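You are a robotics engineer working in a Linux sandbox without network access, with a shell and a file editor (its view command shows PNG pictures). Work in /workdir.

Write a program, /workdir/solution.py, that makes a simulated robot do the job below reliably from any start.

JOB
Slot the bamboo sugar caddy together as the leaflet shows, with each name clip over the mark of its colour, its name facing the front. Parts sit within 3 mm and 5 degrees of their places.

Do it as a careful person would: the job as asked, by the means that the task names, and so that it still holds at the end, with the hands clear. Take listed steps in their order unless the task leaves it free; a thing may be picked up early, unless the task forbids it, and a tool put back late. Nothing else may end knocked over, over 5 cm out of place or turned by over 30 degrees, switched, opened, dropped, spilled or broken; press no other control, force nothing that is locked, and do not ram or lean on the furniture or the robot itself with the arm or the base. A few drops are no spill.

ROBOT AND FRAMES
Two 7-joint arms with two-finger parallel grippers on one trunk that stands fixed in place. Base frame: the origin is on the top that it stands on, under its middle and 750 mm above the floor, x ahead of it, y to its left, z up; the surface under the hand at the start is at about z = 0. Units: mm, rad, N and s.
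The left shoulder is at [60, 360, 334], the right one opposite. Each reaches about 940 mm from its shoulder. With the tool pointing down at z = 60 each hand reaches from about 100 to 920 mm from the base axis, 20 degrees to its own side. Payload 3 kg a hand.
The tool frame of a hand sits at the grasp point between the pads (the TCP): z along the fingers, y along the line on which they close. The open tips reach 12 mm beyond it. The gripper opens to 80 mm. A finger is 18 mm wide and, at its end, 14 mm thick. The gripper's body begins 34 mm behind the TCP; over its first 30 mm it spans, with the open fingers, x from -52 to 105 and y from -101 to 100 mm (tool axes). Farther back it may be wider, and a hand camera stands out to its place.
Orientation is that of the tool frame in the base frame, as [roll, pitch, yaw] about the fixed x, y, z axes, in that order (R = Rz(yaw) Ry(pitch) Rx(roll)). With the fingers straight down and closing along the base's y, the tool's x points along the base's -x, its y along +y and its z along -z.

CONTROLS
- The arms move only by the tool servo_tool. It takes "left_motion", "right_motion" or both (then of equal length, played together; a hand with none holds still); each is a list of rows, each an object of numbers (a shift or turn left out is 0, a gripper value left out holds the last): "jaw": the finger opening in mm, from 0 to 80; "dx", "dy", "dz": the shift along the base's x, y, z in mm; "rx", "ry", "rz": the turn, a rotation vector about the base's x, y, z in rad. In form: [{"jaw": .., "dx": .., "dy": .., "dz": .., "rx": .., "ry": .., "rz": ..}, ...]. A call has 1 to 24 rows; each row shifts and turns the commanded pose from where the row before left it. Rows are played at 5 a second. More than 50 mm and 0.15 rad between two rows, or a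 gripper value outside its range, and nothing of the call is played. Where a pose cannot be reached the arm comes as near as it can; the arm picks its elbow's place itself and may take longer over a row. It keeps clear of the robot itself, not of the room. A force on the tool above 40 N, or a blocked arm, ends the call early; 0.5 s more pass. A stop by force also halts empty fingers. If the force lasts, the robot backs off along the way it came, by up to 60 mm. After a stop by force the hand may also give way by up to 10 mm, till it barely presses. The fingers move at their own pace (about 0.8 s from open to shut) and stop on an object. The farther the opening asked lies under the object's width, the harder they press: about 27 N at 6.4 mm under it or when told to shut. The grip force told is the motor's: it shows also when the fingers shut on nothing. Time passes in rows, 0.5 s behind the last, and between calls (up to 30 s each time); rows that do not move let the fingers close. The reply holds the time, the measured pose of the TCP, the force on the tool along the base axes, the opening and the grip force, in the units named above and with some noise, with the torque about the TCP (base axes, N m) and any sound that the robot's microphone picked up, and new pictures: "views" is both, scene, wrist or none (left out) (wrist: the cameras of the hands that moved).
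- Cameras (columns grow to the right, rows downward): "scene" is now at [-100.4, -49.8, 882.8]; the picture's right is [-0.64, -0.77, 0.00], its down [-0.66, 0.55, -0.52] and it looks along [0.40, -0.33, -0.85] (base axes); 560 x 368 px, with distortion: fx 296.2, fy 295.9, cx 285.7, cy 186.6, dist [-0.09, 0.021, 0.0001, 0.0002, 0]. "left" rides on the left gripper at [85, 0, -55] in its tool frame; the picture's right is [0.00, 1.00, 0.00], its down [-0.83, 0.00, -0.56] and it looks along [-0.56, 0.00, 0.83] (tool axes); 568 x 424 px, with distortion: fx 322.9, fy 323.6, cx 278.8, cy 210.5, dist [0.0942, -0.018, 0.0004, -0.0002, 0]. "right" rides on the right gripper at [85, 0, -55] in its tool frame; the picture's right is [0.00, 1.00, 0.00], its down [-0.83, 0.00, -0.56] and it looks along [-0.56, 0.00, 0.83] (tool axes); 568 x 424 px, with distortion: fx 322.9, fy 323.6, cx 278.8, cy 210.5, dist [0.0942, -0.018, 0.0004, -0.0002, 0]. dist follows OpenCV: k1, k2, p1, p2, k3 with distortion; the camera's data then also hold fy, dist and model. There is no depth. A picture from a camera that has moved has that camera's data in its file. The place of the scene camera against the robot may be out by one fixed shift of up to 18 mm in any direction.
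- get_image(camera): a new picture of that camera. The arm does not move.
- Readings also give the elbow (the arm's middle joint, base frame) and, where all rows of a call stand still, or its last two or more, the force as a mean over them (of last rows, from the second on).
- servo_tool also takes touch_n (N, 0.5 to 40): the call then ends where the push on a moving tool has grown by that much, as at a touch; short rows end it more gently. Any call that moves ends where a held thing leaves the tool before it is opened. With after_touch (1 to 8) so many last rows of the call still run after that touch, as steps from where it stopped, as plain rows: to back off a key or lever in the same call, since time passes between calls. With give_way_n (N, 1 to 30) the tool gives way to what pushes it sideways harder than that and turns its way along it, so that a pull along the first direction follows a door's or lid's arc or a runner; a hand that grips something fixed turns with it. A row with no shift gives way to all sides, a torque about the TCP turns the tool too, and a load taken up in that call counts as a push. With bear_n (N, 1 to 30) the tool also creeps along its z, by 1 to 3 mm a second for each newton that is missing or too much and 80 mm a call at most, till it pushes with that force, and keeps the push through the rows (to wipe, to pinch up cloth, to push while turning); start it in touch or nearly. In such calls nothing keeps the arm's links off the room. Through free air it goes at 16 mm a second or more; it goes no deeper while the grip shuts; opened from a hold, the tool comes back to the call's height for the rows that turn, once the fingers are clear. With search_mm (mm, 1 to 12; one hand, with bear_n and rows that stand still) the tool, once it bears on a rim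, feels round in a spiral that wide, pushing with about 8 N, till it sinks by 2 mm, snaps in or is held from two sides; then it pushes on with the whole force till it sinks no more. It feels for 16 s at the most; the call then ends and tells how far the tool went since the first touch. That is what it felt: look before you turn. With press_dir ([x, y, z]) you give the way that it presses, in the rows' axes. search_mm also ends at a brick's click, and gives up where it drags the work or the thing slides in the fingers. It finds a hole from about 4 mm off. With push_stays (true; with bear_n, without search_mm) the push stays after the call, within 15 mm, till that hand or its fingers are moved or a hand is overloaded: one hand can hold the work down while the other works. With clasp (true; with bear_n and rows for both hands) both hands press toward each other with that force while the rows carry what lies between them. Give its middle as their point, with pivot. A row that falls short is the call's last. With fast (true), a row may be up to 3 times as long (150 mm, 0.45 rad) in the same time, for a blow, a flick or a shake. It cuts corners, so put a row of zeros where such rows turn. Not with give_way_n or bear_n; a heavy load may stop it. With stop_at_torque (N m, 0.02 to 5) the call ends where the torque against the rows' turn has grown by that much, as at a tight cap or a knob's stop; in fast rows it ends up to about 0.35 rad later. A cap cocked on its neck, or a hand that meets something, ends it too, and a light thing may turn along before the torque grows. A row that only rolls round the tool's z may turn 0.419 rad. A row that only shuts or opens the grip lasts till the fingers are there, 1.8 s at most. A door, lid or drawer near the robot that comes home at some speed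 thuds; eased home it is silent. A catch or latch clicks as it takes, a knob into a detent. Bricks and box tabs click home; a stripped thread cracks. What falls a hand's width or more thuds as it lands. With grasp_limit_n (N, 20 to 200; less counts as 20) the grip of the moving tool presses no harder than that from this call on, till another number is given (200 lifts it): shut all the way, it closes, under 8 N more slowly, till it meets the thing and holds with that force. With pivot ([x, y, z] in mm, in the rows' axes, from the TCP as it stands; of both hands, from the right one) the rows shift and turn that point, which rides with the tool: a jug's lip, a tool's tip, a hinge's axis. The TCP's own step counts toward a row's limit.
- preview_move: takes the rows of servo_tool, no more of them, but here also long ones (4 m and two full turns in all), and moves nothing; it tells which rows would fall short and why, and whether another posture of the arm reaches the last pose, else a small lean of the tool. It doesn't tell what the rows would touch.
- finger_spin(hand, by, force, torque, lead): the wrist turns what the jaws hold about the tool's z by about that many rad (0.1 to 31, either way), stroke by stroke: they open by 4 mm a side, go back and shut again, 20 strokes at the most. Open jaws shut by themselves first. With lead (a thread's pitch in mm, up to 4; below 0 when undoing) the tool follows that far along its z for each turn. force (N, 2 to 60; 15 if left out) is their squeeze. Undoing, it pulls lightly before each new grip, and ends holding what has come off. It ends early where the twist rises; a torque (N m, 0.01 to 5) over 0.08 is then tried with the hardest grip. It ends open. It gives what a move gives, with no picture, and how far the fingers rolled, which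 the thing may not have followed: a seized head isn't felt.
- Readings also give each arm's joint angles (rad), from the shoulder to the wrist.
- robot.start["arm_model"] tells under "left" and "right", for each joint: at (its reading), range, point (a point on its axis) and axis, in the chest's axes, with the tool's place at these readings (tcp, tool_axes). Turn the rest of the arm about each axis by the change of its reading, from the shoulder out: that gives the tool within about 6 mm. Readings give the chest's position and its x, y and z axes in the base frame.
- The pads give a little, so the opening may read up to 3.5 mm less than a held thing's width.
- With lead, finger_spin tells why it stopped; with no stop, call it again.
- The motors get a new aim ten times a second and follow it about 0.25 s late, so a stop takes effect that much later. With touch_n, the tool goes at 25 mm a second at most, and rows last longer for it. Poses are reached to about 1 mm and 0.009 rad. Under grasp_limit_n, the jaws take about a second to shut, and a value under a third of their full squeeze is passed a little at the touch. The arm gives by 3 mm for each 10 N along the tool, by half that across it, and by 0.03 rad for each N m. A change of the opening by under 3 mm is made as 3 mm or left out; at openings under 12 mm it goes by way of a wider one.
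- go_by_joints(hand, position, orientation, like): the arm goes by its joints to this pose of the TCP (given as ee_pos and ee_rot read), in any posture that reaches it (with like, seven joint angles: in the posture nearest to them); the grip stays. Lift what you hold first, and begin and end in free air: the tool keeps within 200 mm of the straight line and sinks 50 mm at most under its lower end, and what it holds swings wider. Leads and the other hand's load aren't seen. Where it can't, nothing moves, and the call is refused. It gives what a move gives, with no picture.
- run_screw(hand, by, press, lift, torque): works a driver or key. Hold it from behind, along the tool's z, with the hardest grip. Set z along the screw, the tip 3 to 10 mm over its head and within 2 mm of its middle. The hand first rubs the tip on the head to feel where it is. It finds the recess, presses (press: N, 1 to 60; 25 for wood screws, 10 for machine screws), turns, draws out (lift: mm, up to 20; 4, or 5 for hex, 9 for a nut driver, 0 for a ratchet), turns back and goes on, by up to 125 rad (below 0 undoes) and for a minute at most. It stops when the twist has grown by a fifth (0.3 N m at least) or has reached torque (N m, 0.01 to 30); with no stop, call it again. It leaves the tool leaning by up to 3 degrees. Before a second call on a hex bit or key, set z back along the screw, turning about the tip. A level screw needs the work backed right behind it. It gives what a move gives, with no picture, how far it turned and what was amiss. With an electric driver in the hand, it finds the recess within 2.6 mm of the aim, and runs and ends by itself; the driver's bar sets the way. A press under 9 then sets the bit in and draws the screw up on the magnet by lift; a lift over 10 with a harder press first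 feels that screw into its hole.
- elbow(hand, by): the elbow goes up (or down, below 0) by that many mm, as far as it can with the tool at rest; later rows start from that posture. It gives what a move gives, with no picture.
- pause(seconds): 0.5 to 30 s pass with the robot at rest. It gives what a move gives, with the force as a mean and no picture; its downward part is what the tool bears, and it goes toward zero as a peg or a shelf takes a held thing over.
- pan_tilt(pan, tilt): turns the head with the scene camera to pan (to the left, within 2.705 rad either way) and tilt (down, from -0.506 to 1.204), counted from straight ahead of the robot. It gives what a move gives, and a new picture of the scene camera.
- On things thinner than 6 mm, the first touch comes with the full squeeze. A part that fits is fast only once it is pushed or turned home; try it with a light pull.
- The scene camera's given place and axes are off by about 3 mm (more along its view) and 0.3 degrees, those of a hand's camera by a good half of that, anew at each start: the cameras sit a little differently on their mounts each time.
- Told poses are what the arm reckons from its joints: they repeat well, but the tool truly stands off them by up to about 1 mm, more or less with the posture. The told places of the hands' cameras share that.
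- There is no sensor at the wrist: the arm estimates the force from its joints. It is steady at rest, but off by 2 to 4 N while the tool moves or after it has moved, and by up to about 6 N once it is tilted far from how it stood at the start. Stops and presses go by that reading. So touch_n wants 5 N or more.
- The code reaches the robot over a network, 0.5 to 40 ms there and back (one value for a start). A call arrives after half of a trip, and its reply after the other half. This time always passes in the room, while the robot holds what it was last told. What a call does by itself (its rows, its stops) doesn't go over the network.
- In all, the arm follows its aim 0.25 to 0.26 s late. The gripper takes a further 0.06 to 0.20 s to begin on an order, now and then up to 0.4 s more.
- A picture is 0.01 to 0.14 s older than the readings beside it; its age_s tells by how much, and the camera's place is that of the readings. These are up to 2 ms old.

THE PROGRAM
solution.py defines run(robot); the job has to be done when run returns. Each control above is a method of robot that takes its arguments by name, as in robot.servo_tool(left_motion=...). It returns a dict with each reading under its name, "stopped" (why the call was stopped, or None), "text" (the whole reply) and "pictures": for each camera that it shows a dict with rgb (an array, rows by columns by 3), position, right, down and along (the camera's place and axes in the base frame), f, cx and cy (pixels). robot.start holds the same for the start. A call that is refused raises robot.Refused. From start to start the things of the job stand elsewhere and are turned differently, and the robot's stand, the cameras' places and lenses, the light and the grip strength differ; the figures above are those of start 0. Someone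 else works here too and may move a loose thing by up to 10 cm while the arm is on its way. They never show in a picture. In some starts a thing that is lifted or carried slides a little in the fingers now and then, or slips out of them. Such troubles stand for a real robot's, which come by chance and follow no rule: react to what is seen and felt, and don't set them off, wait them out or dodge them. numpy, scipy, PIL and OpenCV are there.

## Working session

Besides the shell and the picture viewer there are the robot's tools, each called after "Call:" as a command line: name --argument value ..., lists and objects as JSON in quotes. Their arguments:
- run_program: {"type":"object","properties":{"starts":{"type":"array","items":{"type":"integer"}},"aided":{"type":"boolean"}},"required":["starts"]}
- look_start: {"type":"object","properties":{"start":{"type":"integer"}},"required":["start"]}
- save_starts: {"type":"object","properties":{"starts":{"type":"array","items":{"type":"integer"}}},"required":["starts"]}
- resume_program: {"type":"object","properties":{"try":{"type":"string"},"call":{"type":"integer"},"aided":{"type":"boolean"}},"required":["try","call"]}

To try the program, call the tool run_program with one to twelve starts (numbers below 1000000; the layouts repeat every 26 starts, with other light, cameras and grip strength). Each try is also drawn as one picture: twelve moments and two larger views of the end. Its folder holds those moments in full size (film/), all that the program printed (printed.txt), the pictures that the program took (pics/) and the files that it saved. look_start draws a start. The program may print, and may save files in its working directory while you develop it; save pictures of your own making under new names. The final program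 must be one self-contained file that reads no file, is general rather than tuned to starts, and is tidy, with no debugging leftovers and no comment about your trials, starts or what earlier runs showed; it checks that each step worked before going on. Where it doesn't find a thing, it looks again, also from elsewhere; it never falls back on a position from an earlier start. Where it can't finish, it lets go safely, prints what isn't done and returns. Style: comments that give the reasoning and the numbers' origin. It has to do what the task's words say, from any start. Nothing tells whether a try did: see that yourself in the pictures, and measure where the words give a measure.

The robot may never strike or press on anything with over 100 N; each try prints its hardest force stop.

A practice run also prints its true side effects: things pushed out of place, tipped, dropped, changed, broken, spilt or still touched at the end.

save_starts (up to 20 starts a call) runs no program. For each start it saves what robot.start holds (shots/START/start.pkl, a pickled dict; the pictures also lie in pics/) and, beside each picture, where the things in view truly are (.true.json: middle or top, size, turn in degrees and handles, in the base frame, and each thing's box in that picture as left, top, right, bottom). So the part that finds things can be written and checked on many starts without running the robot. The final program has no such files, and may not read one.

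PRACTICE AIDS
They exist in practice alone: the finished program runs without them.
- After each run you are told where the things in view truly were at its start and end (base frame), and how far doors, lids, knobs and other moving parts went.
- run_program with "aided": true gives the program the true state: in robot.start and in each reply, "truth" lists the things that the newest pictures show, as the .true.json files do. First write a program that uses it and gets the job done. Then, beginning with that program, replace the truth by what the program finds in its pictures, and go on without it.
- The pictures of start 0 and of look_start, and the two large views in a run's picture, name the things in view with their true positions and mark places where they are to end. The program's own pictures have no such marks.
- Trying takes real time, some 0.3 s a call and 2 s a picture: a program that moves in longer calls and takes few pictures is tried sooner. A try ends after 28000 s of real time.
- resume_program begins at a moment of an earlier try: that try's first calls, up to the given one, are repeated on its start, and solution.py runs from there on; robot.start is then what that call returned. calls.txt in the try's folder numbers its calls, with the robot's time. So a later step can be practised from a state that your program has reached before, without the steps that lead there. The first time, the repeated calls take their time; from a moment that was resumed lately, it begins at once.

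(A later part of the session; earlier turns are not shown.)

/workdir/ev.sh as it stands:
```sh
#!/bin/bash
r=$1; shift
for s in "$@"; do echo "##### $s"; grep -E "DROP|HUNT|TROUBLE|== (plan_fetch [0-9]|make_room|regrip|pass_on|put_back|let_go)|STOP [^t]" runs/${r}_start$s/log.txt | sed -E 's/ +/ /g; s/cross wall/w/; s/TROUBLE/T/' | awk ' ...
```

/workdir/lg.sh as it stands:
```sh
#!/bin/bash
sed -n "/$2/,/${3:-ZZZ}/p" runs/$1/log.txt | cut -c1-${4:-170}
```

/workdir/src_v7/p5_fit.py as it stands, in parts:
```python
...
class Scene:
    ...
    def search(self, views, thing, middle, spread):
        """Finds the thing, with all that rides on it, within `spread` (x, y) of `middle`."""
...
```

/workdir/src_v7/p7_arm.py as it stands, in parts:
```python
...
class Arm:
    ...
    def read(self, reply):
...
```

Call:
run_program --starts '[171,156,159,169,176,177]' --aided true

```text
start 171: the program ran to its end; ended at 710 s after 362 calls; force stops 0; side effects: none; picture: runs/038_start171/film.png
truly, at the start (base frame, mm): caddy base middle [310.0, -412.0, 84.0], turned 90.0 degrees; stepped fin middle [322.0, -747.0, 71.0], turned -180.0 degrees; stepped fin middle [322.0, -682.0, 71.0], turned -180.0 degrees; stepped fin middle [321.0, -617.0, 71.0], turned -180.0 degrees; low cross wall middle [453.0, -121.0, 38.0], turned 90.0 degrees; middle cross wall middle [303.0, -122.0, 51.0], turned 90.0 degrees; high cross wall middle [223.0, -123.0, 63.0], turned 90.0 degrees; header sign middle [383.0, -122.0, 40.0], turned 90.0 degrees; name clip middle [475.0, -396.0, 39.0], turned 90.0 degrees; name clip middle [476.0, -536.0, 39.0], turned 90.0 degrees; name clip middle [475.0, -326.0, 39.0], turned 90.0 degrees; name clip middle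 [476.0, -466.0, 39.0], turned 90.0 degrees; clip rail middle [475.0, -431.0, 28.0], turned 90.0 degrees; long grey board middle [340.0, -412.0, 4.0], turned 90.0 degrees; fin holder middle [322.0, -682.0, 17.0], turned 90.0 degrees; wall holder middle [338.0, -122.0, 17.0], turned 90.0 degrees
truly, at the end (base frame, mm): caddy base middle [310.0, -412.0, 84.0], turned 90.0 degrees; stepped fin middle [310.0, -470.0, 69.0], turned -179.0 degrees; stepped fin middle [310.0, -412.0, 69.0], turned -179.0 degrees; stepped fin middle [310.0, -354.0, 69.0], turned -179.0 degrees; low cross wall middle [392.0, -411.0, 49.0], turned 90.0 degrees; middle cross wall middle [310.0, -412.0, 62.0], turned -90.0 degrees; high cross wall middle [229.0, -413.0, 74.0], turned 90.0 degrees; header sign middle [355.0, -121.0, 29.0], turned 87.0 degrees; name clip middle [475.0, -396.0, 39.0], turned 90.0 degrees; name clip middle [476.0, -536.0, 39.0], turned 90.0 degrees; name clip middle [475.0, -326.0, 39.0], turned 90.0 degrees; name clip middle [476.0, -466.0, 39.0], turned 90.0 degrees; wall holder middle [338.0, -122.0, 17.0], turned 90.0 degrees; long grey board middle [340.0, -412.0, 4.0], turned 90.0 degrees; clip rail middle [475.0, -431.0, 28.0], turned 90.0 degrees
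Trouble with the high cross wall: it has slipped from the fingers
Trouble with the middle cross wall: it has slipped from the fingers
Trouble with the low cross wall: it has slipped from the fingers
Trouble with the header sign: it has slipped from the fingers
The job is broken off: test over
Not in place: name clip, name clip, name clip, name clip.
calls 362 t 710.0 cpu 749

start 156: the program ran to its end; ended at 356 s after 198 calls; force stops 0; side effects: none; picture: runs/038_start156/film.png
truly, at the start (base frame, mm): caddy base middle [276.0, -513.0, 84.0], turned 88.0 degrees; stepped fin middle [276.0, -848.0, 71.0], turned 178.0 degrees; stepped fin middle [278.0, -784.0, 71.0], turned 178.0 degrees; stepped fin middle [280.0, -719.0, 71.0], turned 178.0 degrees; low cross wall middle [430.0, -228.0, 38.0], turned 88.0 degrees; middle cross wall middle [280.0, -223.0, 51.0], turned 88.0 degrees; high cross wall middle [200.0, -221.0, 63.0], turned 88.0 degrees; header sign middle [360.0, -226.0, 40.0], turned 88.0 degrees; name clip middle [442.0, -503.0, 39.0], turned 88.0 degrees; name clip middle [437.0, -643.0, 39.0], turned 88.0 degrees; name clip middle [444.0, -433.0, 39.0], turned 88.0 degrees; name clip middle [440.0, -573.0, 39.0], turned 88.0 degrees; long grey board middle [306.0, -514.0, 4.0], turned 88.0 degrees; clip rail middle [441.0, -538.0, 28.0], turned 88.0 degrees; wall holder middle [315.0, -224.0, 17.0], turned 88.0 degrees
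truly, at the end (base frame, mm): caddy base middle [276.0, -513.0, 84.0], turned 88.0 degrees; stepped fin middle [275.0, -571.0, 69.0], turned 178.0 degrees; stepped fin middle [277.0, -513.0, 69.0], turned 178.0 degrees; stepped fin middle [278.0, -455.0, 69.0], turned 178.0 degrees; low cross wall middle [430.0, -228.0, 38.0], turned 88.0 degrees; middle cross wall middle [280.0, -223.0, 51.0], turned 88.0 degrees; high cross wall middle [175.0, -166.0, 26.0], turned 100.0 degrees; header sign middle [360.0, -226.0, 40.0], turned 88.0 degrees; name clip middle [442.0, -503.0, 39.0], turned 88.0 degrees; name clip middle [437.0, -643.0, 39.0], turned 88.0 degrees; name clip middle [444.0, -433.0, 39.0], turned 88.0 degrees; name clip middle [440.0, -573.0, 39.0], turned 88.0 degrees; wall holder middle [315.0, -224.0, 17.0], turned 88.0 degrees
Trouble with the fin 2: it has slipped from the fingers
Trouble with the high cross wall: it has slipped from the fingers
The job is broken off: the hand cannot get at the high cross wall where it has fallen
Not in place: high cross wall, middle cross wall, low cross wall, header sign, name clip, name clip, name clip, name clip.
calls 198 t 356.3 cpu 96

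start 159: the program ran to its end; ended at 329 s after 188 calls; force stops 0; side effects: none; picture: runs/038_start159/film.png
truly, at the start (base frame, mm): caddy base middle [314.0, -422.0, 84.0], turned 88.0 degrees; stepped fin middle [312.0, -758.0, 71.0], turned 178.0 degrees; stepped fin middle [315.0, -693.0, 71.0], turned 178.0 degrees; stepped fin middle [317.0, -628.0, 71.0], turned 178.0 degrees; low cross wall middle [469.0, -138.0, 38.0], turned 88.0 degrees; middle cross wall middle [319.0, -132.0, 51.0], turned 88.0 degrees; high cross wall middle [239.0, -130.0, 63.0], turned 88.0 degrees; header sign middle [399.0, -135.0, 40.0], turned 88.0 degrees; name clip middle [479.0, -413.0, 39.0], turned 88.0 degrees; name clip middle [474.0, -553.0, 39.0], turned 88.0 degrees; name clip middle [482.0, -343.0, 39.0], turned 88.0 degrees; name clip middle [477.0, -483.0, 39.0], turned 88.0 degrees; fin holder middle [315.0, -693.0, 17.0], turned 88.0 degrees; clip rail middle [478.0, -448.0, 28.0], turned 88.0 degrees; long grey board middle [344.0, -423.0, 4.0], turned 88.0 degrees; wall holder middle [354.0, -134.0, 17.0], turned 88.0 degrees
truly, at the end (base frame, mm): caddy base middle [314.0, -422.0, 84.0], turned 88.0 degrees; stepped fin middle [312.0, -480.0, 69.0], turned 178.0 degrees; stepped fin middle [313.0, -423.0, 69.0], turned 178.0 degrees; stepped fin middle [316.0, -364.0, 69.0], turned 178.0 degrees; low cross wall middle [469.0, -138.0, 38.0], turned 88.0 degrees; middle cross wall middle [321.0, -132.0, 51.0], turned 88.0 degrees; high cross wall middle [277.0, -138.0, 54.0], turned 88.0 degrees; header sign middle [399.0, -135.0, 40.0], turned 88.0 degrees; name clip middle [479.0, -413.0, 39.0], turned 88.0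 degrees; name clip middle [474.0, -553.0, 39.0], turned 88.0 degrees; name clip middle [482.0, -343.0, 39.0], turned 88.0 degrees; name clip middle [477.0, -483.0, 39.0], turned 88.0 degrees; wall holder middle [354.0, -134.0, 17.0], turned 88.0 degrees
Trouble with the fin 1: it has slipped from the fingers
Trouble with the high cross wall: it has slipped from the fingers
The job is broken off: the hand cannot get at the high cross wall where it has fallen
Not in place: high cross wall, middle cross wall, low cross wall, header sign, name clip, name clip, name clip, name clip.
calls 188 t 328.6 cpu 90

start 169: the program ran to its end; ended at 557 s after 331 calls; force stops 0; side effects: none; picture: runs/038_start169/film.png
truly, at the start (base frame, mm): caddy base middle [298.0, -503.0, 84.0], turned 91.0 degrees; stepped fin middle [312.0, -838.0, 71.0], turned -179.0 degrees; stepped fin middle [311.0, -773.0, 71.0], turned -179.0 degrees; stepped fin middle [310.0, -708.0, 71.0], turned -179.0 degrees; low cross wall middle [439.0, -211.0, 38.0], turned 91.0 degrees; middle cross wall middle [289.0, -213.0, 51.0], turned 91.0 degrees; high cross wall middle [209.0, -214.0, 63.0], turned 91.0 degrees; header sign middle [369.0, -212.0, 40.0], turned 91.0 degrees; name clip middle [462.0, -486.0, 39.0], turned 91.0 degrees; name clip middle [464.0, -626.0, 39.0], turned 91.0 degrees; name clip middle [462.0, -416.0, 39.0], turned 91.0 degrees; name clip middle [463.0, -556.0, 39.0], turned 91.0 degrees; long grey board middle [328.0, -502.0, 4.0], turned 91.0 degrees; clip rail middle [463.0, -521.0, 28.0], turned 91.0 degrees; fin holder middle [311.0, -773.0, 17.0], turned 91.0 degrees; wall holder middle [324.0, -212.0, 17.0], turned 91.0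 degrees
truly, at the end (base frame, mm): caddy base middle [298.0, -503.0, 84.0], turned 91.0 degrees; stepped fin middle [299.0, -561.0, 69.0], turned -179.0 degrees; stepped fin middle [298.0, -503.0, 69.0], turned -179.0 degrees; stepped fin middle [297.0, -445.0, 69.0], turned -179.0 degrees; low cross wall middle [380.0, -501.0, 49.0], turned 91.0 degrees; middle cross wall middle [298.0, -503.0, 62.0], turned -89.0 degrees; high cross wall middle [216.0, -505.0, 74.0], turned -89.0 degrees; header sign middle [216.0, -504.0, 152.0], turned -89.0 degrees; name clip middle [462.0, -486.0, 39.0], turned 91.0 degrees; name clip middle [464.0, -626.0, 39.0], turned 91.0 degrees; name clip middle [462.0, -416.0, 39.0], turned 91.0 degrees; name clip middle [463.0, -556.0, 39.0], turned 91.0 degrees; long grey board middle [328.0, -502.0, 4.0], turned 91.0 degrees; leaflet middle [-38.0, -685.0, 133.0], turned 75.0 degrees; clip rail middle [463.0, -521.0, 28.0], turned 91.0 degrees; fin holder middle [311.0, -772.0, 17.0], turned 91.0 degrees
Trouble with the high cross wall: it has slipped from the fingers
Trouble with the header sign: it has slipped from the fingers
The job is broken off: test over
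Not in place: name clip, name clip, name clip, name clip.
calls 331 t 557.0 cpu 208

start 176: the program ran to its end; ended at 526 s after 311 calls; force stops 0; side effects: none; picture: runs/038_start176/film.png
truly, at the start (base frame, mm): caddy base middle [340.0, -413.0, 84.0], turned 91.0 degrees; stepped fin middle [357.0, -748.0, 71.0], turned -179.0 degrees; stepped fin middle [355.0, -683.0, 71.0], turned -179.0 degrees; stepped fin middle [354.0, -618.0, 71.0], turned -179.0 degrees; low cross wall middle [478.0, -120.0, 38.0], turned 91.0 degrees; middle cross wall middle [328.0, -123.0, 51.0], turned 91.0 degrees; high cross wall middle [248.0, -125.0, 63.0], turned 91.0 degrees; header sign middle [408.0, -122.0, 40.0], turned 91.0 degrees; name clip middle [504.0, -395.0, 39.0], turned 91.0 degrees; name clip middle [507.0, -535.0, 39.0], turned 91.0 degrees; name clip middle [503.0, -325.0, 39.0], turned 91.0 degrees; name clip middle [506.0, -465.0, 39.0], turned 91.0 degrees; long grey board middle [369.0, -412.0, 4.0], turned 91.0 degrees; clip rail middle [505.0, -430.0, 28.0], turned 91.0 degrees; wall holder middle [363.0, -123.0, 17.0], turned 91.0 degrees; fin holder middle [355.0, -683.0, 17.0], turned 91.0 degrees
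truly, at the end (base frame, mm): caddy base middle [340.0, -413.0, 84.0], turned 91.0 degrees; stepped fin middle [341.0, -471.0, 69.0], turned -179.0 degrees; stepped fin middle [340.0, -413.0, 69.0], turned -179.0 degrees; stepped fin middle [339.0, -355.0, 69.0], turned -179.0 degrees; low cross wall middle [422.0, -412.0, 49.0], turned 91.0 degrees; middle cross wall middle [340.0, -413.0, 62.0], turned -89.0 degrees; high cross wall middle [258.0, -415.0, 74.0], turned -89.0 degrees; header sign middle [258.0, -415.0, 152.0], turned -89.0 degrees; name clip middle [504.0, -395.0, 39.0], turned 91.0 degrees; name clip middle [507.0, -535.0, 39.0], turned 91.0 degrees; name clip middle [503.0, -325.0, 39.0], turned 91.0 degrees; name clip middle [506.0, -465.0, 39.0], turned 91.0 degrees; long grey board middle [370.0, -412.0, 4.0], turned 91.0 degrees; clip rail middle [505.0, -430.0, 28.0], turned 91.0 degrees; fin holder middle [355.0, -683.0, 17.0], turned 91.0 degrees; leaflet middle [49.0, -685.0, 133.0], turned 97.0 degrees
Trouble with the fin 1: it has slipped from the fingers
Trouble with the high cross wall: it has slipped from the fingers
The job is broken off: test over
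Not in place: name clip, name clip, name clip, name clip.
calls 311 t 526.3 cpu 368

start 177: the program ran to its end; ended at 555 s after 314 calls; force stops 0; side effects: none; picture: runs/038_start177/film.png
truly, at the start (base frame, mm): caddy base middle [313.0, -456.0, 84.0], turned 89.0 degrees; stepped fin middle [315.0, -791.0, 71.0], turned 179.0 degrees; stepped fin middle [317.0, -726.0, 71.0], turned 179.0 degrees; stepped fin middle [318.0, -661.0, 71.0], turned 179.0 degrees; low cross wall middle [465.0, -169.0, 38.0], turned 89.0 degrees; middle cross wall middle [315.0, -166.0, 51.0], turned 89.0 degrees; high cross wall middle [235.0, -164.0, 63.0], turned 89.0 degrees; header sign middle [395.0, -168.0, 40.0], turned 89.0 degrees; name clip middle [479.0, -445.0, 39.0], turned 89.0 degrees; name clip middle [475.0, -585.0, 39.0], turned 89.0 degrees; name clip middle [480.0, -375.0, 39.0], turned 89.0 degrees; name clip middle [477.0, -515.0, 39.0], turned 89.0 degrees; long grey board middle [343.0, -456.0, 4.0], turned 89.0 degrees; clip rail middle [478.0, -480.0, 28.0], turned 89.0 degrees; wall holder middle [350.0, -166.0, 17.0], turned 89.0 degrees
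truly, at the end (base frame, mm): caddy base middle [313.0, -456.0, 84.0], turned 89.0 degrees; stepped fin middle [312.0, -514.0, 69.0], turned 179.0 degrees; stepped fin middle [313.0, -455.0, 69.0], turned 179.0 degrees; stepped fin middle [315.0, -398.0, 69.0], turned 179.0 degrees; low cross wall middle [395.0, -457.0, 49.0], turned 88.0 degrees; middle cross wall middle [314.0, -455.0, 62.0], turned -91.0 degrees; high cross wall middle [231.0, -453.0, 74.0], turned -91.0 degrees; header sign middle [232.0, -454.0, 152.0], turned -91.0 degrees; name clip middle [479.0, -445.0, 39.0], turned 89.0 degrees; name clip middle [475.0, -585.0, 39.0], turned 89.0 degrees; name clip middle [480.0, -375.0, 39.0], turned 89.0 degrees; name clip middle [477.0, -515.0, 39.0], turned 89.0 degrees; long grey board middle [343.0, -456.0, 4.0], turned 89.0 degrees; clip rail middle [478.0, -480.0, 28.0], turned 89.0 degrees; fin holder middle [317.0, -726.0, 17.0], turned 89.0 degrees; leaflet middle [-28.0, -700.0, 133.0], turned 92.0 degrees
Trouble with the high cross wall: it has slipped from the fingers
Trouble with the header sign: it has slipped from the fingers
The job is broken off: test over
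Not in place: name clip, name clip, name clip, name clip.
calls 314 t 555.5 cpu 457
```

```bash
cd /workdir && N=28 ./ev.sh 038 171 156 159 169 176 177; ./lg.sh 038_start171 "DROP header" | head -50
```

```text
##### 171
DROP high w over holder h 80 tilt 0.15 call 126
 T it has slipped from the fingers
 HUNT high w 0.81 [222.3 -121.7 63. ] tilt 0 T [0.3 0.7 0. ] tilt 0/0.0 16s
== plan_fetch 5.0 22 15 [0. 0. 92.] [0.4 0. -0.9] roll 0 391s
== regrip
== pass_on
== pass_on
DROP middle w over holder h 36 tilt 0.10 call 216
 T it has slipped from the fingers
 HUNT middle w 0.77 [303. -122.9 49.9] tilt 0 T [0.1 0. 1.1] tilt 0/0.1 12s
== plan_fetch 5.0 11 15 [-29. 0. 67.] [0.4 0. -0.9] roll 0 190s
DROP low w over holder h 26 tilt 0.19 call 281
 T it has slipped from the fingers
 HUNT low w 0.82 [453.4 -121.5 37.6] tilt 1 T [-0.5 0.4 0.4] tilt 0/0.1 13s
== plan_fetch 5.0 3 15 [0. 0. 42.] [0.3 0. -1. ] roll 0 33s
DROP header sign over holder h 12 tilt 0.09 call 345
 T it has slipped from the fingers
== let_go
##### 156
DROP fin 2 over holder h 17 tilt -0.02 call 62
 T it has slipped from the fingers
 HUNT fin 2 0.70 [286.4 -784.4 80.8] tilt 0 T [0.6 -0.6 1.2] tilt 0/-0.2 15s
== plan_fetch 5.0 3 15 [0. 0. 67.] [-0.5 0. -0.8] roll 0 13s
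DROP high w over holder h 47 tilt 0.05 call 164
 T it has slipped from the fingers
 HUNT high w 0.82 [174.2 -166.2 25.8] tilt 109 T [-0.1 0. -0.8] tilt 109/4.1 21s
== make_room
== let_go
##### 159
DROP fin 1 over holder h 64 tilt -0.12 call 30
 T it has slipped from the fingers
 HUNT fin 1 0.70 [315.9 -626.9 70. ] tilt 0 T [1.1 -1.1 1. ] tilt 0/-0.4 14s
== plan_fetch 5.0 3 15 [0. 0. 67.] [-0.5 0. -0.8] roll 0 10s
DROP high w over holder h 37 tilt 0.06 call 158
 T it has slipped from the fingers
 HUNT high w 0.77 [278.5 -139.1 54.3] tilt 56 T [-1.1 -0.6 -1.4] tilt 56/1.1 19s
== make_room
== let_go
##### 169
DROP high w over holder h 53 tilt -0.11 call 136
 T it has slipped from the fingers
 HUNT high w 0.71 [208.6 -214.5 62.8] tilt 0 T [-0.5 -0.4 0.2] tilt 0/0.1 18s
== plan_fetch 5.0 12 15 [29. 0. 92.] [-0.4 0. -0.9] roll 0 35s
DROP header sign over holder h 36 tilt 0.01 call 274
 T it has slipped from the fingers
 HUNT header sign 0.81 [368.5 -211.2 39.3] tilt 1 T [-0.2 0.5 0.7] tilt 0/0.0 16s
== plan_fetch 5.0 7 15 [-30. 0. 44.] [0.4 0. -0.9] roll 0 72s
== let_go
##### 176
DROP fin 1 over holder h 63 tilt 0.03 call 30
 T it has slipped from the fingers
 HUNT fin 1 0.72 [354.8 -617.5 70.3] tilt 0 T [-1.8 -0.4 0.7] tilt 0/0.2 14s
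== plan_fetch 5.0 3 15 [0. 0. 67.] [-0.5 0. -0.8] roll 0 8s
DROP high w over holder h 59 tilt -0.08 call 158
 T it has slipped from the fingers
 HUNT high w 0.76 [246. -124.7 62.7] tilt 4 T [-1.3 0. 0.3] tilt 4/0.1 19s
== plan_fetch 5.0 16 15 [43. 0. 97.] [-0.5 0. -0.8] roll 0 258s
== let_go
##### 177
DROP high w over holder h 37 tilt -0.19 call 126
 T it has slipped from the fingers
 HUNT high w 0.81 [235.3 -164.7 62.8] tilt 0 T [-0.6 -0.3 0.2] tilt 0/0.0 15s
== plan_fetch 5.0 13 15 [-29. 0. 97.] [0.5 0. -0.8] roll 0 113s
DROP header sign over holder h 79 tilt -0.02 call 259
 T it has slipped from the fingers
 HUNT header sign 0.71 [394.7 -167.8 39.2] tilt 0 T [-0.2 -0.3 0.8] tilt 0/0.0 16s
== plan_fetch 5.0 14 15 [30. 0. 44.] [-0.4 0. -0.9] roll 0 248s
== let_go
DROP header sign over holder h 12 tilt 0.09 call 345
  move r [381.3 -58.3 129. ] err [0.1 0.4 0.1] [-0.1 -0.1 0.1] F [-2.4 -0.9 -0.3] [0.21, -0.25, 0.23] w 9.3
  move r [381.3 -58.3 241.2] err [-0.6 0.1 0.1] [-0.1 -0.1 0.1] F [-1.9 -0.7 -0.8] [0.0, -0.29, 0.12] w 0.0
  TROUBLE it has slipped from the fingers
== seek
  swing right [331.9 -412.2 340.9] [0.18, -0.96, -0.32, 2.8, -0.27, 1.3, -3.08] dq 0.02 w 0.0
 view 93 right call 352 t 693.7
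   fit caddy base [-0.5 -0.1 -0.2 0. 0. 0. ] 0.72of1232 agr 0.69 [309.6 -412.2 7.6] 0.3 T [0.4 0.2 0.9] tilt 0/-0.0
   track header sign [-0.2 -0.6 -0.8 -0.1 0. -0.1] 0.30 [0.3] T [291.4 -128. -121.9] tilt 90/-0.0 off 1.2
  swing right [485.2 -120.6 230.5] [0.16, -0.03, 0.35, 2.39, 0.02, 0.79, -2.65] dq 0.06 w 0.0
 view 94 right call 355 t 698.5
   snap wall holder [1. 0. 0. 0. 0. 0.]
   fit wall holder [-0.4 -0.3 -1.1 0. 0. 0. ] 0.87of293 agr 0.85 [337.8 -122. 7.9] 0.3 T [0.2 0. 0.1] tilt 0/-0.0
   track header sign [-2.8 -0.2 23. -0.3 4.5 0. ] 0.37 [0.42] T [4.3 28. -33.4] tilt 90/-4.5 
  swing right [258.3 -412.6 362.7] [-0.25, -0.74, 0.08, 2.62, -0.07, 1.81, -0.21] dq 0.01 w 0.0
 view 95 right call 358 t 704.1
   fit caddy base [0.3 0.1 0.6 0. 0. 0. ] 0.72of979 agr 0.69 [309.9 -412.1 8.2] 0.3 T [0.1 0.1 0.3] tilt 0/-0.0
   track header sign [0. 1.2 -0.1 -0.8 0. 0. ] 0.68 [0.68] T [291. -128.4 -124.8] tilt 90/0.0 off 2.0
  swing right [380.6 -121.4 252.5] [0.47, -0.13, 0.08, 2.39, 0.23, 1.25, 0.42] dq 0.03 w 0.0
 view 96 right call 361 t 708.2
   fit wall holder [0.1 0.2 -0.1 0. 0. 0. ] 0.90of218 agr 0.84 [337.8 -121.8 7.9] 0.3 T [0.2 -0.2 0.1] tilt 0/-0.0
   track header sign [0.8 0.5 -6.2 -0.2 -5.3 0.2] 0.36 [0.4] T [2.1 27.3 -4.6] tilt 90/5.3 
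== let_go
  move r [380.3 -121.8 302.8] err [-0.5 -0.3 -0.1] [-0.1 0.1 0.1] F [0.2 -0.7 -1.6] [0.11, -0.01, -0.07] w 0.0
```

```bash
cd /workdir && cat src/p5_fit.py
```

```text
# ---------------------------------------------------------------- finding things
# How far a fit may move a thing (one sigma; mm along and rad about the thing's own axes).

ANYWHERE = (30, 30, 1.5, 1e-4, 1e-4, 0.3)      # it stands upright on the board
ON_BOARD = (30, 30, 0.1, 1e-4, 1e-4, 0.3)      # the same, with the board's height taken as known
NEARBY = (3, 3, 1.5, 1e-4, 1e-4, 0.03)         # the same, once it has been snapped to its edges
NUDGED = (12, 12, 0, 0, 0, 0.035)              # spans that cover the coarse search's grid
SLID = (4, 0, 6, 0, 0.12, 0)                   # spans in which a part that has slid is sought
FALLEN = (8, 8, 8, 0.1, 0.1, 0.1)              # it lies or leans anyhow
MOUNT = (1.5, 1.5, 3, 0.004, 0.004, 0.004)     # a hand camera's told place is off by about this


def stray_edges(clues, middle, spread, longest, number=16):
    """Straight edges in space that all pictures show and nothing known has: middle, direction and length."""
    heights, found, best = np.array(list(itertools.product(range(0, 261, 4), repeat=2))), [], []
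    for clue in clues:
        for rays in clue.strokes():
            # Each end lies on its ray, at most as high as a wall on the caddy's top; the other pictures tell where.
            ends = clue.eye + rays * ((heights - clue.eye[2]) / np.minimum(rays[:, 2], -1e-3))[..., None]
            ends = ends[(norm(ends.mean(1)[:, :2] - middle, axis=1) < spread)
                        & (norm(ends[:, 1] - ends[:, 0], axis=1) < longest)]
            if len(ends):
                lengths, points = norm(ends[:, 1] - ends[:, 0], axis=1), np.linspace(*ends.swapaxes(0, 1), 12, axis=1)
                ways = np.diff(ends, axis=1) / lengths[:, None, None]
                score = sum(c.rate(points, ways).mean(1) for c in clues)
                i = score.argmax()
                found.append((score[i] * lengths[i] ** 0.25, ends[i].mean(0), ways[i, 0], lengths[i]))
    for _, at, way, length in sorted(found, key=lambda f: -f[0]):
        if len(best) < number and all(abs(way @ w) < 0.99 or norm(np.cross(at - a, w)) > 7 for a, w, _ in best):
            best.append((at, way, length))
    return best


def hinge(clues, shape, anchors, at, way):
    """The best score and pose of a shape that has one of the edge points `anchors` at `at`, its edge along `way`."""
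    rolls = np.concatenate([frames(s * way) @ rot(0, np.radians(np.arange(0, 360, 6))) for s in (1, -1)])
    R = rolls[:, None] @ frames(anchors[:, 1]).swapaxes(1, 2)
    shifts, R = (at - (R @ anchors[:, 0, :, None])[..., 0]).reshape(-1, 3), R.reshape(-1, 3, 3)
    edges = np.random.default_rng(0).permutation(shape.edges)
    for count, keep in ((16, 1000), (150, 1)):   # a few edge points sift the poses, and many choose from the rest
        points, ways, face_a, face_b = np.einsum("nij,pkj->knpi", R, edges[:count], optimize=True)
        points = points + shifts[:, None]
        score = -1000.0 * (points[..., 2].min(1) < -5)   # nothing lies under the counter's top
        for clue in clues:
            facing = np.maximum(face_a @ (clue.eye - at), face_b @ (clue.eye - at)) > 0
            score += ((clue.rate(points, ways) - 0.1) * facing).sum(1)   # a tenth of an edge is found by chance
        top = np.argsort(-score)[:keep]
        R, shifts = R[top], shifts[top]
    return score.max(), pose(shifts[0], R[0])


class Scene:
    """The things whose places are known, and how to match them with pictures."""

    def __init__(self):
        self.things = []

    def bodies(self):
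        return [(t.shape, t.T) for t in self.things]

    def riders(self, *carriers):
        """The carriers, and all that is known to ride on them."""
        return [t for t in self.things if t in carriers or (t.sure and any(t.rides_on(c) for c in carriers))]

    def hidden(self, eye, points):
        """The share of the points that something hides from the eye."""
        return np.any([slab.hides(T, eye, points) for shape, T in self.bodies() for slab in shape.slabs], 0).mean()

    def sightings(self, views, things, free=()):
        """For each view that shows any of the things: it, their visible edges, and how many pixels
        these move per mm and rad of each free thing (six columns for each; a camera may be one)."""
        edges = np.concatenate([placed(t.shape.edges, t.T) for t in things])
        owner = np.repeat(np.arange(len(things)), [len(t.shape.edges) for t in things])
        for view in views:
            seen = view.visible(edges, self.bodies())
            if seen.any():
                sways = [-view.sway(edges[seen], view.cam) if t is view.mount else
                         view.sway(edges[seen], t.T) * np.array([o.rides_on(t) for o in things])[owner[seen], None]
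                         for t in free]
                yield view, edges[seen], np.hstack(sways) if free else None

    def snap(self, views, thing, spans, things=None):
        """Tries all moves of the thing within the spans (mm and rad, own axes) and takes the best.

        A plate's two edges look alike, so a fit that starts a few pixels off may settle on the wrong one.
        """
        things = things or self.riders(thing)
        points = np.concatenate([apply(t.T, t.shape.points) for t in things])
        frame = next((view.cam for view in views if view.mount is thing), thing.T)
        # A step of the grid moves no point by more than a millimetre.
        unit = np.repeat([1, 1 / norm(points - frame[:3, 3], axis=1).max()], 3)
        steps = np.array(list(itertools.product(*[range(-n, n + 1) for n in np.ceil(spans / unit).astype(int)])))
        grid, score = (steps * unit).astype(np.float32), -0.15 * norm(steps, axis=1)
        for view, edges, sway in self.sightings(views, things, [thing]):
            reach = min(int((np.abs(sway) @ spans).max()) + 2, 80)
            weight, _ = view.crossings(edges, reach)
            # Each edge is widened to about a step either way.
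            wide = 2 * max(1, round(np.median(norm(sway[:, :3], axis=1)))) + 1
            weight = cv2.blur(cv2.dilate(weight, np.ones((1, wide), np.uint8)), (wide, 1))
            cells = np.clip(2 * (sway.astype(np.float32) @ grid.T + reach) + 0.5, 0, 4 * reach).astype(np.int16)
            score += np.take_along_axis(weight, cells, 1).sum(0)
        thing.at = thing.at @ nudge(grid[score.argmax()])

    def fit(self, views, free, reaches=(4, 3, 2, 2), things=None):
        """Moves the free things ({thing: sigmas}) till the edges lie on those in the pictures."""
        before = [t.at for t in free]
        stiffness = np.concatenate(list(free.values())) ** -2.0
        for reach in reaches:
            rows = [(sway, *view.misses(edges, reach))
                    for view, edges, sway in self.sightings(views, things or self.riders(*free), free)]
            if not rows:
                return
            J, miss, weight = map(np.concatenate, zip(*rows))
            drift = np.concatenate([apart(at, t.at) for at, t in zip(before, free)])
            step = np.zeros(len(drift))
            for _ in range(5):
                # Neighbouring points share their errors, so each counts for a half at most.
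                w = 0.5 * weight / (1 + (3 * (miss - J @ step) / reach) ** 2)
                step = np.linalg.solve(J.T @ (J * w[:, None]) + np.diag(stiffness),
                                       J.T @ (w * miss) - stiffness * drift)
            for t, v in zip(free, step.reshape(-1, 6)):
                t.at = t.at @ nudge(v)

    def support(self, views, things):
        """How many of the things' visible edge points lie on an edge, and how many there are."""
        hits = count = 0
        for view, edges, _ in self.sightings(views, things):
            miss, weight = view.misses(edges, 3)
            hits += weight @ np.exp(-0.5 * miss ** 2)
            count += len(miss)
        return hits, count

    def share(self, views, thing):
        """The share of edge points that lie on an edge, of the thing and all that rides on it."""
        hits, count = self.support(views, self.riders(thing))
        return hits / (count + 1)

    def track(self, views, thing, sigmas, heights, spans=SLID):
        """Measures a part that has most likely stayed put, but may have slid in its own plane to about one
        of the heights. Returns the share of its edge points that lie on an edge."""
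        before, results = thing.at, []
        for height in (None, *heights):
            thing.at = before @ flat(0, 0, height or 0)
            if height is not None:
                self.snap(views, thing, spans)
            self.fit(views, {thing: sigmas})
            # A search always finds a little more by chance, so it has to win by a tenth.
            results.append((self.share(views, thing) * (1 if height is None else 0.9), thing.at))
        share, thing.at = max(results, key=lambda r: r[0])
        return share

    def agreement(self, views, thing):
        """The share of edge points that lie on an edge, of those that fix x or those that fix y.

        The worse of the two counts: a plate that has slid along itself still matches in most of its length.
        """
        hits, count = np.full(2, 4.0), np.full(2, 8.0)
        for view, edges, sway in self.sightings(views, self.riders(thing), [thing]):
            miss, weight = view.misses(edges, 3)
            share = sway[:, :2] ** 2
            share /= share.sum(1, keepdims=True) + 1e-9
            hits += weight * np.exp(-0.5 * miss ** 2) @ share
            count += share.sum(0)
        return (hits / count).min()

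    def guesses(self, views, thing, middle, spread, number=10):
        """Upright poses, within `spread` (x, y) of `middle`, where the thing's top edges find echoes."""
        edges = np.concatenate([placed(t.shape.edges, inv(thing.T) @ t.T) for t in self.riders(thing)])
        edges = edges[(edges[:, 2:, 2].max(1) > 0.99)][::4]
        levels, level_of = np.unique(np.round(edges[:, 0, 2]), return_inverse=True)
        rim = int(norm(edges[:, 0, :2], axis=1).max() / CELL) + 1
        nx, ny = (2 * np.array(spread) / CELL).astype(int)
        xs, ys = (m - s + CELL * np.arange(-rim, n + rim) for m, s, n in zip(middle, spread, (nx, ny)))
        echoes = [np.max([v.echoes(xs, ys, BOARD + z) for v in views], 0) for z in levels]
        # The strong edges of a stand that is known would crowd out faint ones, and no two stand in one place.
        spots = grid(np.eye(4), xs[rim:rim + nx], ys[rim:rim + ny], [0]).reshape(nx, ny, 3)
        free, found = np.ones((nx, ny), bool), []
        for other in self.things:
            if other is not thing and not isinstance(other, Part):
                least = other.shape.bounds[1, :2] + thing.shape.bounds[1, :2].min() - 10
                free &= np.any(np.abs(apply(inv(other.T), spots)[..., :2]) > least, -1)
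        # Turned by half a step of 3 degrees, a point 130 mm out is still within its cell's blur.
        for deg in range(-180, 180, 3):
            turned = placed(edges, flat(0, 0, 0, deg))
            cells = np.round(turned[:, 0, :2] / CELL).astype(int) + rim
            score = np.zeros((nx, ny), np.uint16)
            for (i, j), way, level in zip(cells, way_of(turned[:, 1]), level_of):
                score += echoes[level][way, i:i + nx, j:j + ny]
            score *= free
            for _ in range(3):
                i, j = np.unravel_index(score.argmax(), score.shape)
                found.append((int(score[i, j]), flat(xs[i + rim], ys[j + rim], BOARD, deg)))
                score[max(i - 4, 0):i + 5, max(j - 4, 0):j + 5] = 0
        best = []
        for _, T in sorted(found, key=lambda f: -f[0]):
            if len(best) < number and all(norm(apart(T, B) / (12, 12, 1, 1, 1, 0.2)) > 1 for B in best):
                best.append(T)
        return best

    def choose(self, views, things, options):
        """Gives the things those poses, of several sets, with which they explain the pictures best."""
        def merit(poses):
            for thing, at in zip(things, poses):
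                thing.at = at
            hits, count = self.support(views, self.riders(*things))
            # A fifth of the points find some edge by chance; only hits beyond that count.
            return hits - 0.2 * count

        merit(max(options, key=merit))

    def search(self, views, thing, middle, spread):
        """Finds the thing, with all that rides on it, within `spread` (x, y) of `middle`."""
        options = []
        for T in [thing.at, *self.guesses(views, thing, middle, spread)]:
            thing.at = T
            self.snap(views, thing, NUDGED)
            self.fit(views, {thing: ANYWHERE})
            options.append([thing.at])
        self.choose(views, [thing], options)

    def settle(self, views, thing, poses):
        """Fits a fallen thing, starting from each of the poses. Only slots or legs tell which way round it lies."""
        middle, options = pose(thing.shape.bounds.mean(0)), []
        for at, signs in itertools.product(poses, ((1, 1, 1), (1, -1, -1), (-1, 1, -1), (-1, -1, 1))):
            thing.at = at @ middle @ pose(R=np.diag(signs)) @ inv(middle)
            self.fit(views, {thing: FALLEN}, (7, 5))
            self.snap(views, thing, (3, 4, 4, 0, 0, 0))
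            self.fit(views, {thing: FALLEN})
            options.append([thing.at])
        self.choose(views, [thing], options)

    def hunt(self, views, thing, middle, spread):
        """Finds a thing, however it lies, within `spread` of `middle` (x, y), by swinging it round stray edges."""
        self.things.remove(thing)
        clues = [Clues(view, edges) for view, edges, _ in self.sightings(views, self.things)]
        self.things.append(thing)
        shape, leeway = thing.shape, thing.shape.leeway()
        finds = [hinge(clues, shape, shape.edges[leeway >= min(length / 2 - 6, leeway.max())], at, way)
                 for at, way, length in stray_edges(clues, middle, spread, 2 * leeway.max() + 16)]
        self.settle(views, thing, [T for _, T in sorted(finds, key=lambda f: -f[0])[:4]] or [thing.at])
```

```bash
cd /workdir && cat > t_seek.py <<'EOF'
import glob, re
for f in sorted(glob.glob('runs/0[23]*/log.txt')):
    lines = open(f).read().split('\n')
    for i, l in enumerate(lines):
        if l.startswith('== seek'):
            tr = []
            for m in lines[i + 1:i + 60]:
                if m.startswith('== ') or 'TROUBLE' in m: nxt = m.strip()[:22]; break
                g = re.match(r' *track (.*?) \[.*?\] (\d\.\d\d) \[.*?\](.*)', m)
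                if g: tr.append((g[1], g[2], g[3]))
            if len(tr) > 2:
                t = re.search(r'T (\[.*?\])', tr[0][2])
                print(f[5:-8], tr[0][0], [x[1] for x in tr], t[1] if t else '', nxt)
EOF
python3 t_seek.py | tail -90
```

```text
027_start30 high cross wall ['0.23', '0.24', '0.04'] [286.6 59.6 -81.1] TROUBLE the wall holde
027_start31 fin 1 ['0.09', '0.09', '0.07', '0.10'] [39.8 -183.4 -14.7] == hunt
027_start31 middle cross wall ['0.21', '0.35', '0.06', '0.15'] [287.5 44.5 -33.2] == hunt
027_start31 low cross wall ['0.15', '0.26', '0.21', '0.45'] [24.9 -57.7 -61.3] == hunt
028_start26 middle cross wall ['0.22', '0.29', '0.07', '0.24'] [266.6 -0.8 1.8] == hunt
028_start26 low cross wall ['0.18', '0.30', '0.22', '0.48'] [72.7 -57.9 -1.2] == plan low cross wall
028_start26 low cross wall ['0.16', '0.32', '0.22', '0.47'] [73.6 -58. -32. ] == plan low cross wall
028_start26 low cross wall ['0.17', '0.30', '0.22', '0.47'] [72.7 -58.1 -21.8] == plan low cross wall
028_start26 low cross wall ['0.18', '0.27', '0.23', '0.48'] [72.1 -58. -27.7] == plan low cross wall
028_start26 low cross wall ['0.17', '0.28', '0.23', '0.48'] [72.2 -56.9 -3.5] == plan low cross wall
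028_start26 low cross wall ['0.18', '0.31', '0.23', '0.48'] [70.9 -57.9 -31.2] == plan low cross wall
028_start27 fin 1 ['0.13', '0.13', '0.06', '0.07'] [4.1 -212.3 -65.5] == hunt
028_start27 fin 2 ['0.09', '0.07', '0.05', '0.05'] [11.7 -80.5 -57.9] == hunt
028_start30 high cross wall ['0.25', '0.42', '0.04', '0.31'] [280.7 4.5 -21.8] == hunt
028_start30 low cross wall ['0.17', '0.26', '0.05', '0.50'] [58.5 -35.6 -3.8] == plan low cross wall
028_start30 low cross wall ['0.18', '0.27', '0.05', '0.50'] [58.5 -35.3 -3.5] == plan low cross wall
028_start30 low cross wall ['0.18', '0.29', '0.06', '0.49'] [57.7 -35.3 -5.4] == plan low cross wall
028_start30 low cross wall ['0.16', '0.27', '0.06', '0.50'] [57.8 -35.1 -5.5] == plan low cross wall
028_start32 fin 1 ['0.09', '0.08', '0.08', '0.08'] [5.8 -286.6 -49.3] == hunt
028_start33 high cross wall ['0.22', '0.13', '0.04', '0.09'] [272.3 -34.9 -44.5] == hunt
028_start37 fin 2 ['0.07', '0.15', '0.06', '0.13'] [1.3 59.3 -6.6] == hunt
028_start37 high cross wall ['0.26', '0.06', '0.16', '0.09'] [-97. 218.5 -48.4] == hunt
028_start39 fin 2 ['0.10', '0.08', '0.07', '0.04'] [14.1 -33.8 -39. ] == hunt
029_start63 fin 2 ['0.12', '0.10', '0.14', '0.05']  == hunt
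030_start26 fin 1 ['0.14', '0.15', '0.07', '0.07'] [34.5 -217.6 -3. ] == hunt
030_start26 fin 2 ['0.11', '0.11', '0.08', '0.06'] [10.2 -1.1 -34.7] == hunt
030_start26 fin 2 ['0.16', '0.11', '0.06', '0.06'] [-3.4 53.4 -34.6] == hunt
030_start27 fin 2 ['0.09', '0.09', '0.09', '0.03'] [-5.6 58.8 5.2] == hunt
030_start28 fin 3 ['0.12', '0.23', '0.05', '0.14'] [-5.5 58.2 5.9] == hunt
030_start28 high cross wall ['0.28', '0.11', '0.04', '0.11'] [270.9 -33.9 -33.6] == hunt
030_start29 middle cross wall ['0.22', '0.49', '0.05', '0.44'] [281.2 4.4 1.5] == hunt
030_start30 low cross wall ['0.16', '0.29', '0.05', '0.23'] [263.1 -36.7 -18.8] == hunt
030_start31 fin 1 ['0.09', '0.08', '0.06', '0.06'] [14.2 8.5 -76.9] == hunt
030_start32 fin 1 ['0.20', '0.07', '0.15', '0.08'] [3.4 28.7 -34.5] == hunt
030_start33 middle cross wall ['0.41', '0.41', '0.18', '0.21'] [-2. -1.4 8.9] == hunt
030_start33 low cross wall ['0.16', '0.25', '0.23', '0.41'] [11. -51.7 -32.1] == hunt
030_start34 header sign ['0.35', '0.34', '0.22', '0.35'] [254.1 -139.7 -98.6] == hunt
030_start35 fin 3 ['0.19', '0.05', '0.14', '0.10'] [0.1 30.1 -26. ] == hunt
031_start26 fin 1 ['0.14', '0.22', '0.07', '0.07'] [31.8 -225.8 -3.6] == hunt
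031_start26 fin 2 ['0.13', '0.10', '0.07', '0.07'] [4.3 0.9 -34.7] == hunt
031_start26 fin 3 ['0.11', '0.09', '0.05', '0.11'] [-3.7 57.2 6. ] == hunt
031_start26 middle cross wall ['0.22', '0.47', '0.07', '0.32'] [281.7 1.9 1.8] == hunt
031_start26 low cross wall ['0.17', '0.53', '0.21', '0.58'] [252.8 -68.4 -24.6] == plan low cross wall
031_start26 low cross wall ['0.19', '0.53', '0.21', '0.55'] [254.9 -68. -28.2] == plan low cross wall
031_start26 low cross wall ['0.15', '0.53', '0.21', '0.58'] [254.9 -67.2 -22.2] == plan low cross wall
031_start26 low cross wall ['0.17', '0.53', '0.21', '0.56'] [254.9 -67.6 -23.1] == plan low cross wall
031_start26 low cross wall ['0.18', '0.52', '0.22', '0.57'] [253. -66.9 -19.7] == plan low cross wall
031_start27 middle cross wall ['0.17', '0.23', '0.03', '0.12'] [240.2 28.1 -33.6] == hunt
031_start27 header sign ['0.30', '0.32', '0.21', '0.23'] [139.5 -152.1 -75.7] == hunt
031_start30 low cross wall ['0.15', '0.25', '0.06', '0.22'] [251.6 -37.7 -19.5] == hunt
031_start31 fin 1 ['0.09', '0.08', '0.05', '0.09'] [16. 10. -38.9] == hunt
031_start31 header sign ['0.27', '0.26', '0.24', '0.33'] [212.9 -36.6 -122.6] == hunt
031_start32 fin 1 ['0.20', '0.08', '0.16', '0.09'] [1.5 27.8 -33.5] == hunt
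031_start32 fin 1 ['0.10', '0.15', '0.08', '0.11'] [-20.4 -236.9 -55.4] == hunt
031_start32 low cross wall ['0.14', '0.24', '0.23', '0.46'] [-10.9 -52. -58.9] == hunt
031_start35 fin 3 ['0.19', '0.05', '0.15', '0.11'] [-0.8 30.1 -14. ] == hunt
032_start32 fin 1 ['0.21', '0.08', '0.15', '0.09'] [2. 27.8 -33.6] == hunt
032_start32 low cross wall ['0.26', '0.23', '0.17', '0.46'] [-19.3 13.8 39.7] == hunt
032_start36 fin 3 ['0.14', '0.31', '0.05', '0.13'] [6.3 58.6 -4. ] == hunt
032_start36 fin 3 ['0.11', '0.06', '0.05', '0.10'] [-5.1 58. -17.4] == hunt
032_start36 fin 3 ['0.11', '0.05', '0.05', '0.11'] [-5. 58.1 -17.9] == hunt
032_start36 fin 3 ['0.12', '0.05', '0.05', '0.10'] [6.4 58.1 7. ] == hunt
032_start36 middle cross wall ['0.19', '0.31', '0.05', '0.19'] [267.5 1.1 1.4] == hunt
032_start36 middle cross wall ['0.19', '0.33', '0.06', '0.06'] [286.6 -16.7 -33.7] == hunt
032_start37 low cross wall ['0.16', '0.31', '0.23', '0.38'] [158.7 338. -26.2] == hunt
032_start38 middle cross wall ['0.47', '0.42', '0.27', '0.20'] [2.8 -6.5 5.7] == hunt
032_start38 low cross wall ['0.17', '0.34', '0.23', '0.40'] [261.8 -37.7 -16.5] == hunt
032_start39 fin 3 ['0.47', '0.04', '0.33', '0.08'] [1.7 5.2 -5.2] == hunt
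032_start39 middle cross wall ['0.17', '0.31', '0.04', '0.22'] [-1.5 -72.2 9. ] == hunt
032_start39 low cross wall ['0.13', '0.22', '0.19', '0.50'] [292.3 -97.6 -55.5] == hunt
032_start40 fin 2 ['0.10', '0.10', '0.08', '0.05'] [-6.4 58.1 4.9] == hunt
032_start40 high cross wall ['0.25', '0.22', '0.15', '0.18'] [3.1 2.7 65.1] == hunt
032_start41 middle cross wall ['0.21', '0.32', '0.05', '0.23'] [273.4 4.8 1. ] == hunt
032_start41 low cross wall ['0.48', '0.24', '0.44', '0.46'] [-0.8 10.3 -11.6] == hunt
035_start39 fin 3 ['0.18', '0.05', '0.12', '0.09'] [-7.9 -28.9 -15.3] == hunt
035_start39 middle cross wall ['0.15', '0.40', '0.05', '0.22'] [-1.2 -70.9 3.1] == hunt
035_start39 low cross wall ['0.14', '0.51', '0.19', '0.62'] [258.8 -75.5 -24.2] == hunt
035_start39 header sign ['0.25', '0.30', '0.27', '0.38'] [229.7 -199.6 -97.6] == hunt
035_start40 high cross wall ['0.26', '0.23', '0.16', '0.19'] [-1.7 1.1 51.1] == hunt
035_start40 low cross wall ['0.43', '0.36', '0.22', '0.40'] [265. -36.8 -42.7] == hunt
035_start40 header sign ['0.42', '0.38', '0.29', '0.24'] [1.3 68.5 -142.2] == hunt
035_start44 fin 1 ['0.10', '0.16', '0.10', '0.11'] [5.2 -213.2 -60.2] == hunt
035_start44 middle cross wall ['0.31', '0.41', '0.49', '0.23'] [0.2 1.6 5.3] == hunt
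035_start44 header sign ['0.26', '0.32', '0.28', '0.37'] [150.6 -167.7 -82.4] == hunt
035_start45 fin 1 ['0.38', '0.14', '0.46', '0.08'] [2.7 3.6 5.9] == hunt
035_start45 high cross wall ['0.21', '0.20', '0.09', '0.20'] [-33.4 65.5 -75.9] == hunt
038_start156 fin 2 ['0.12', '0.29', '0.06', '0.41'] [-4.7 57.9 5.9] == hunt
038_start156 high cross wall ['0.31', '0.15', '0.09', '0.11'] [342.6 29.5 -75.5] == hunt
038_start159 high cross wall ['0.31', '0.11', '0.08', '0.18'] [284.7 -34.4 -43.8] == hunt
038_start171 header sign ['0.30', '0.37', '0.68', '0.36'] [291.4 -128. -121.9] == let_go
```

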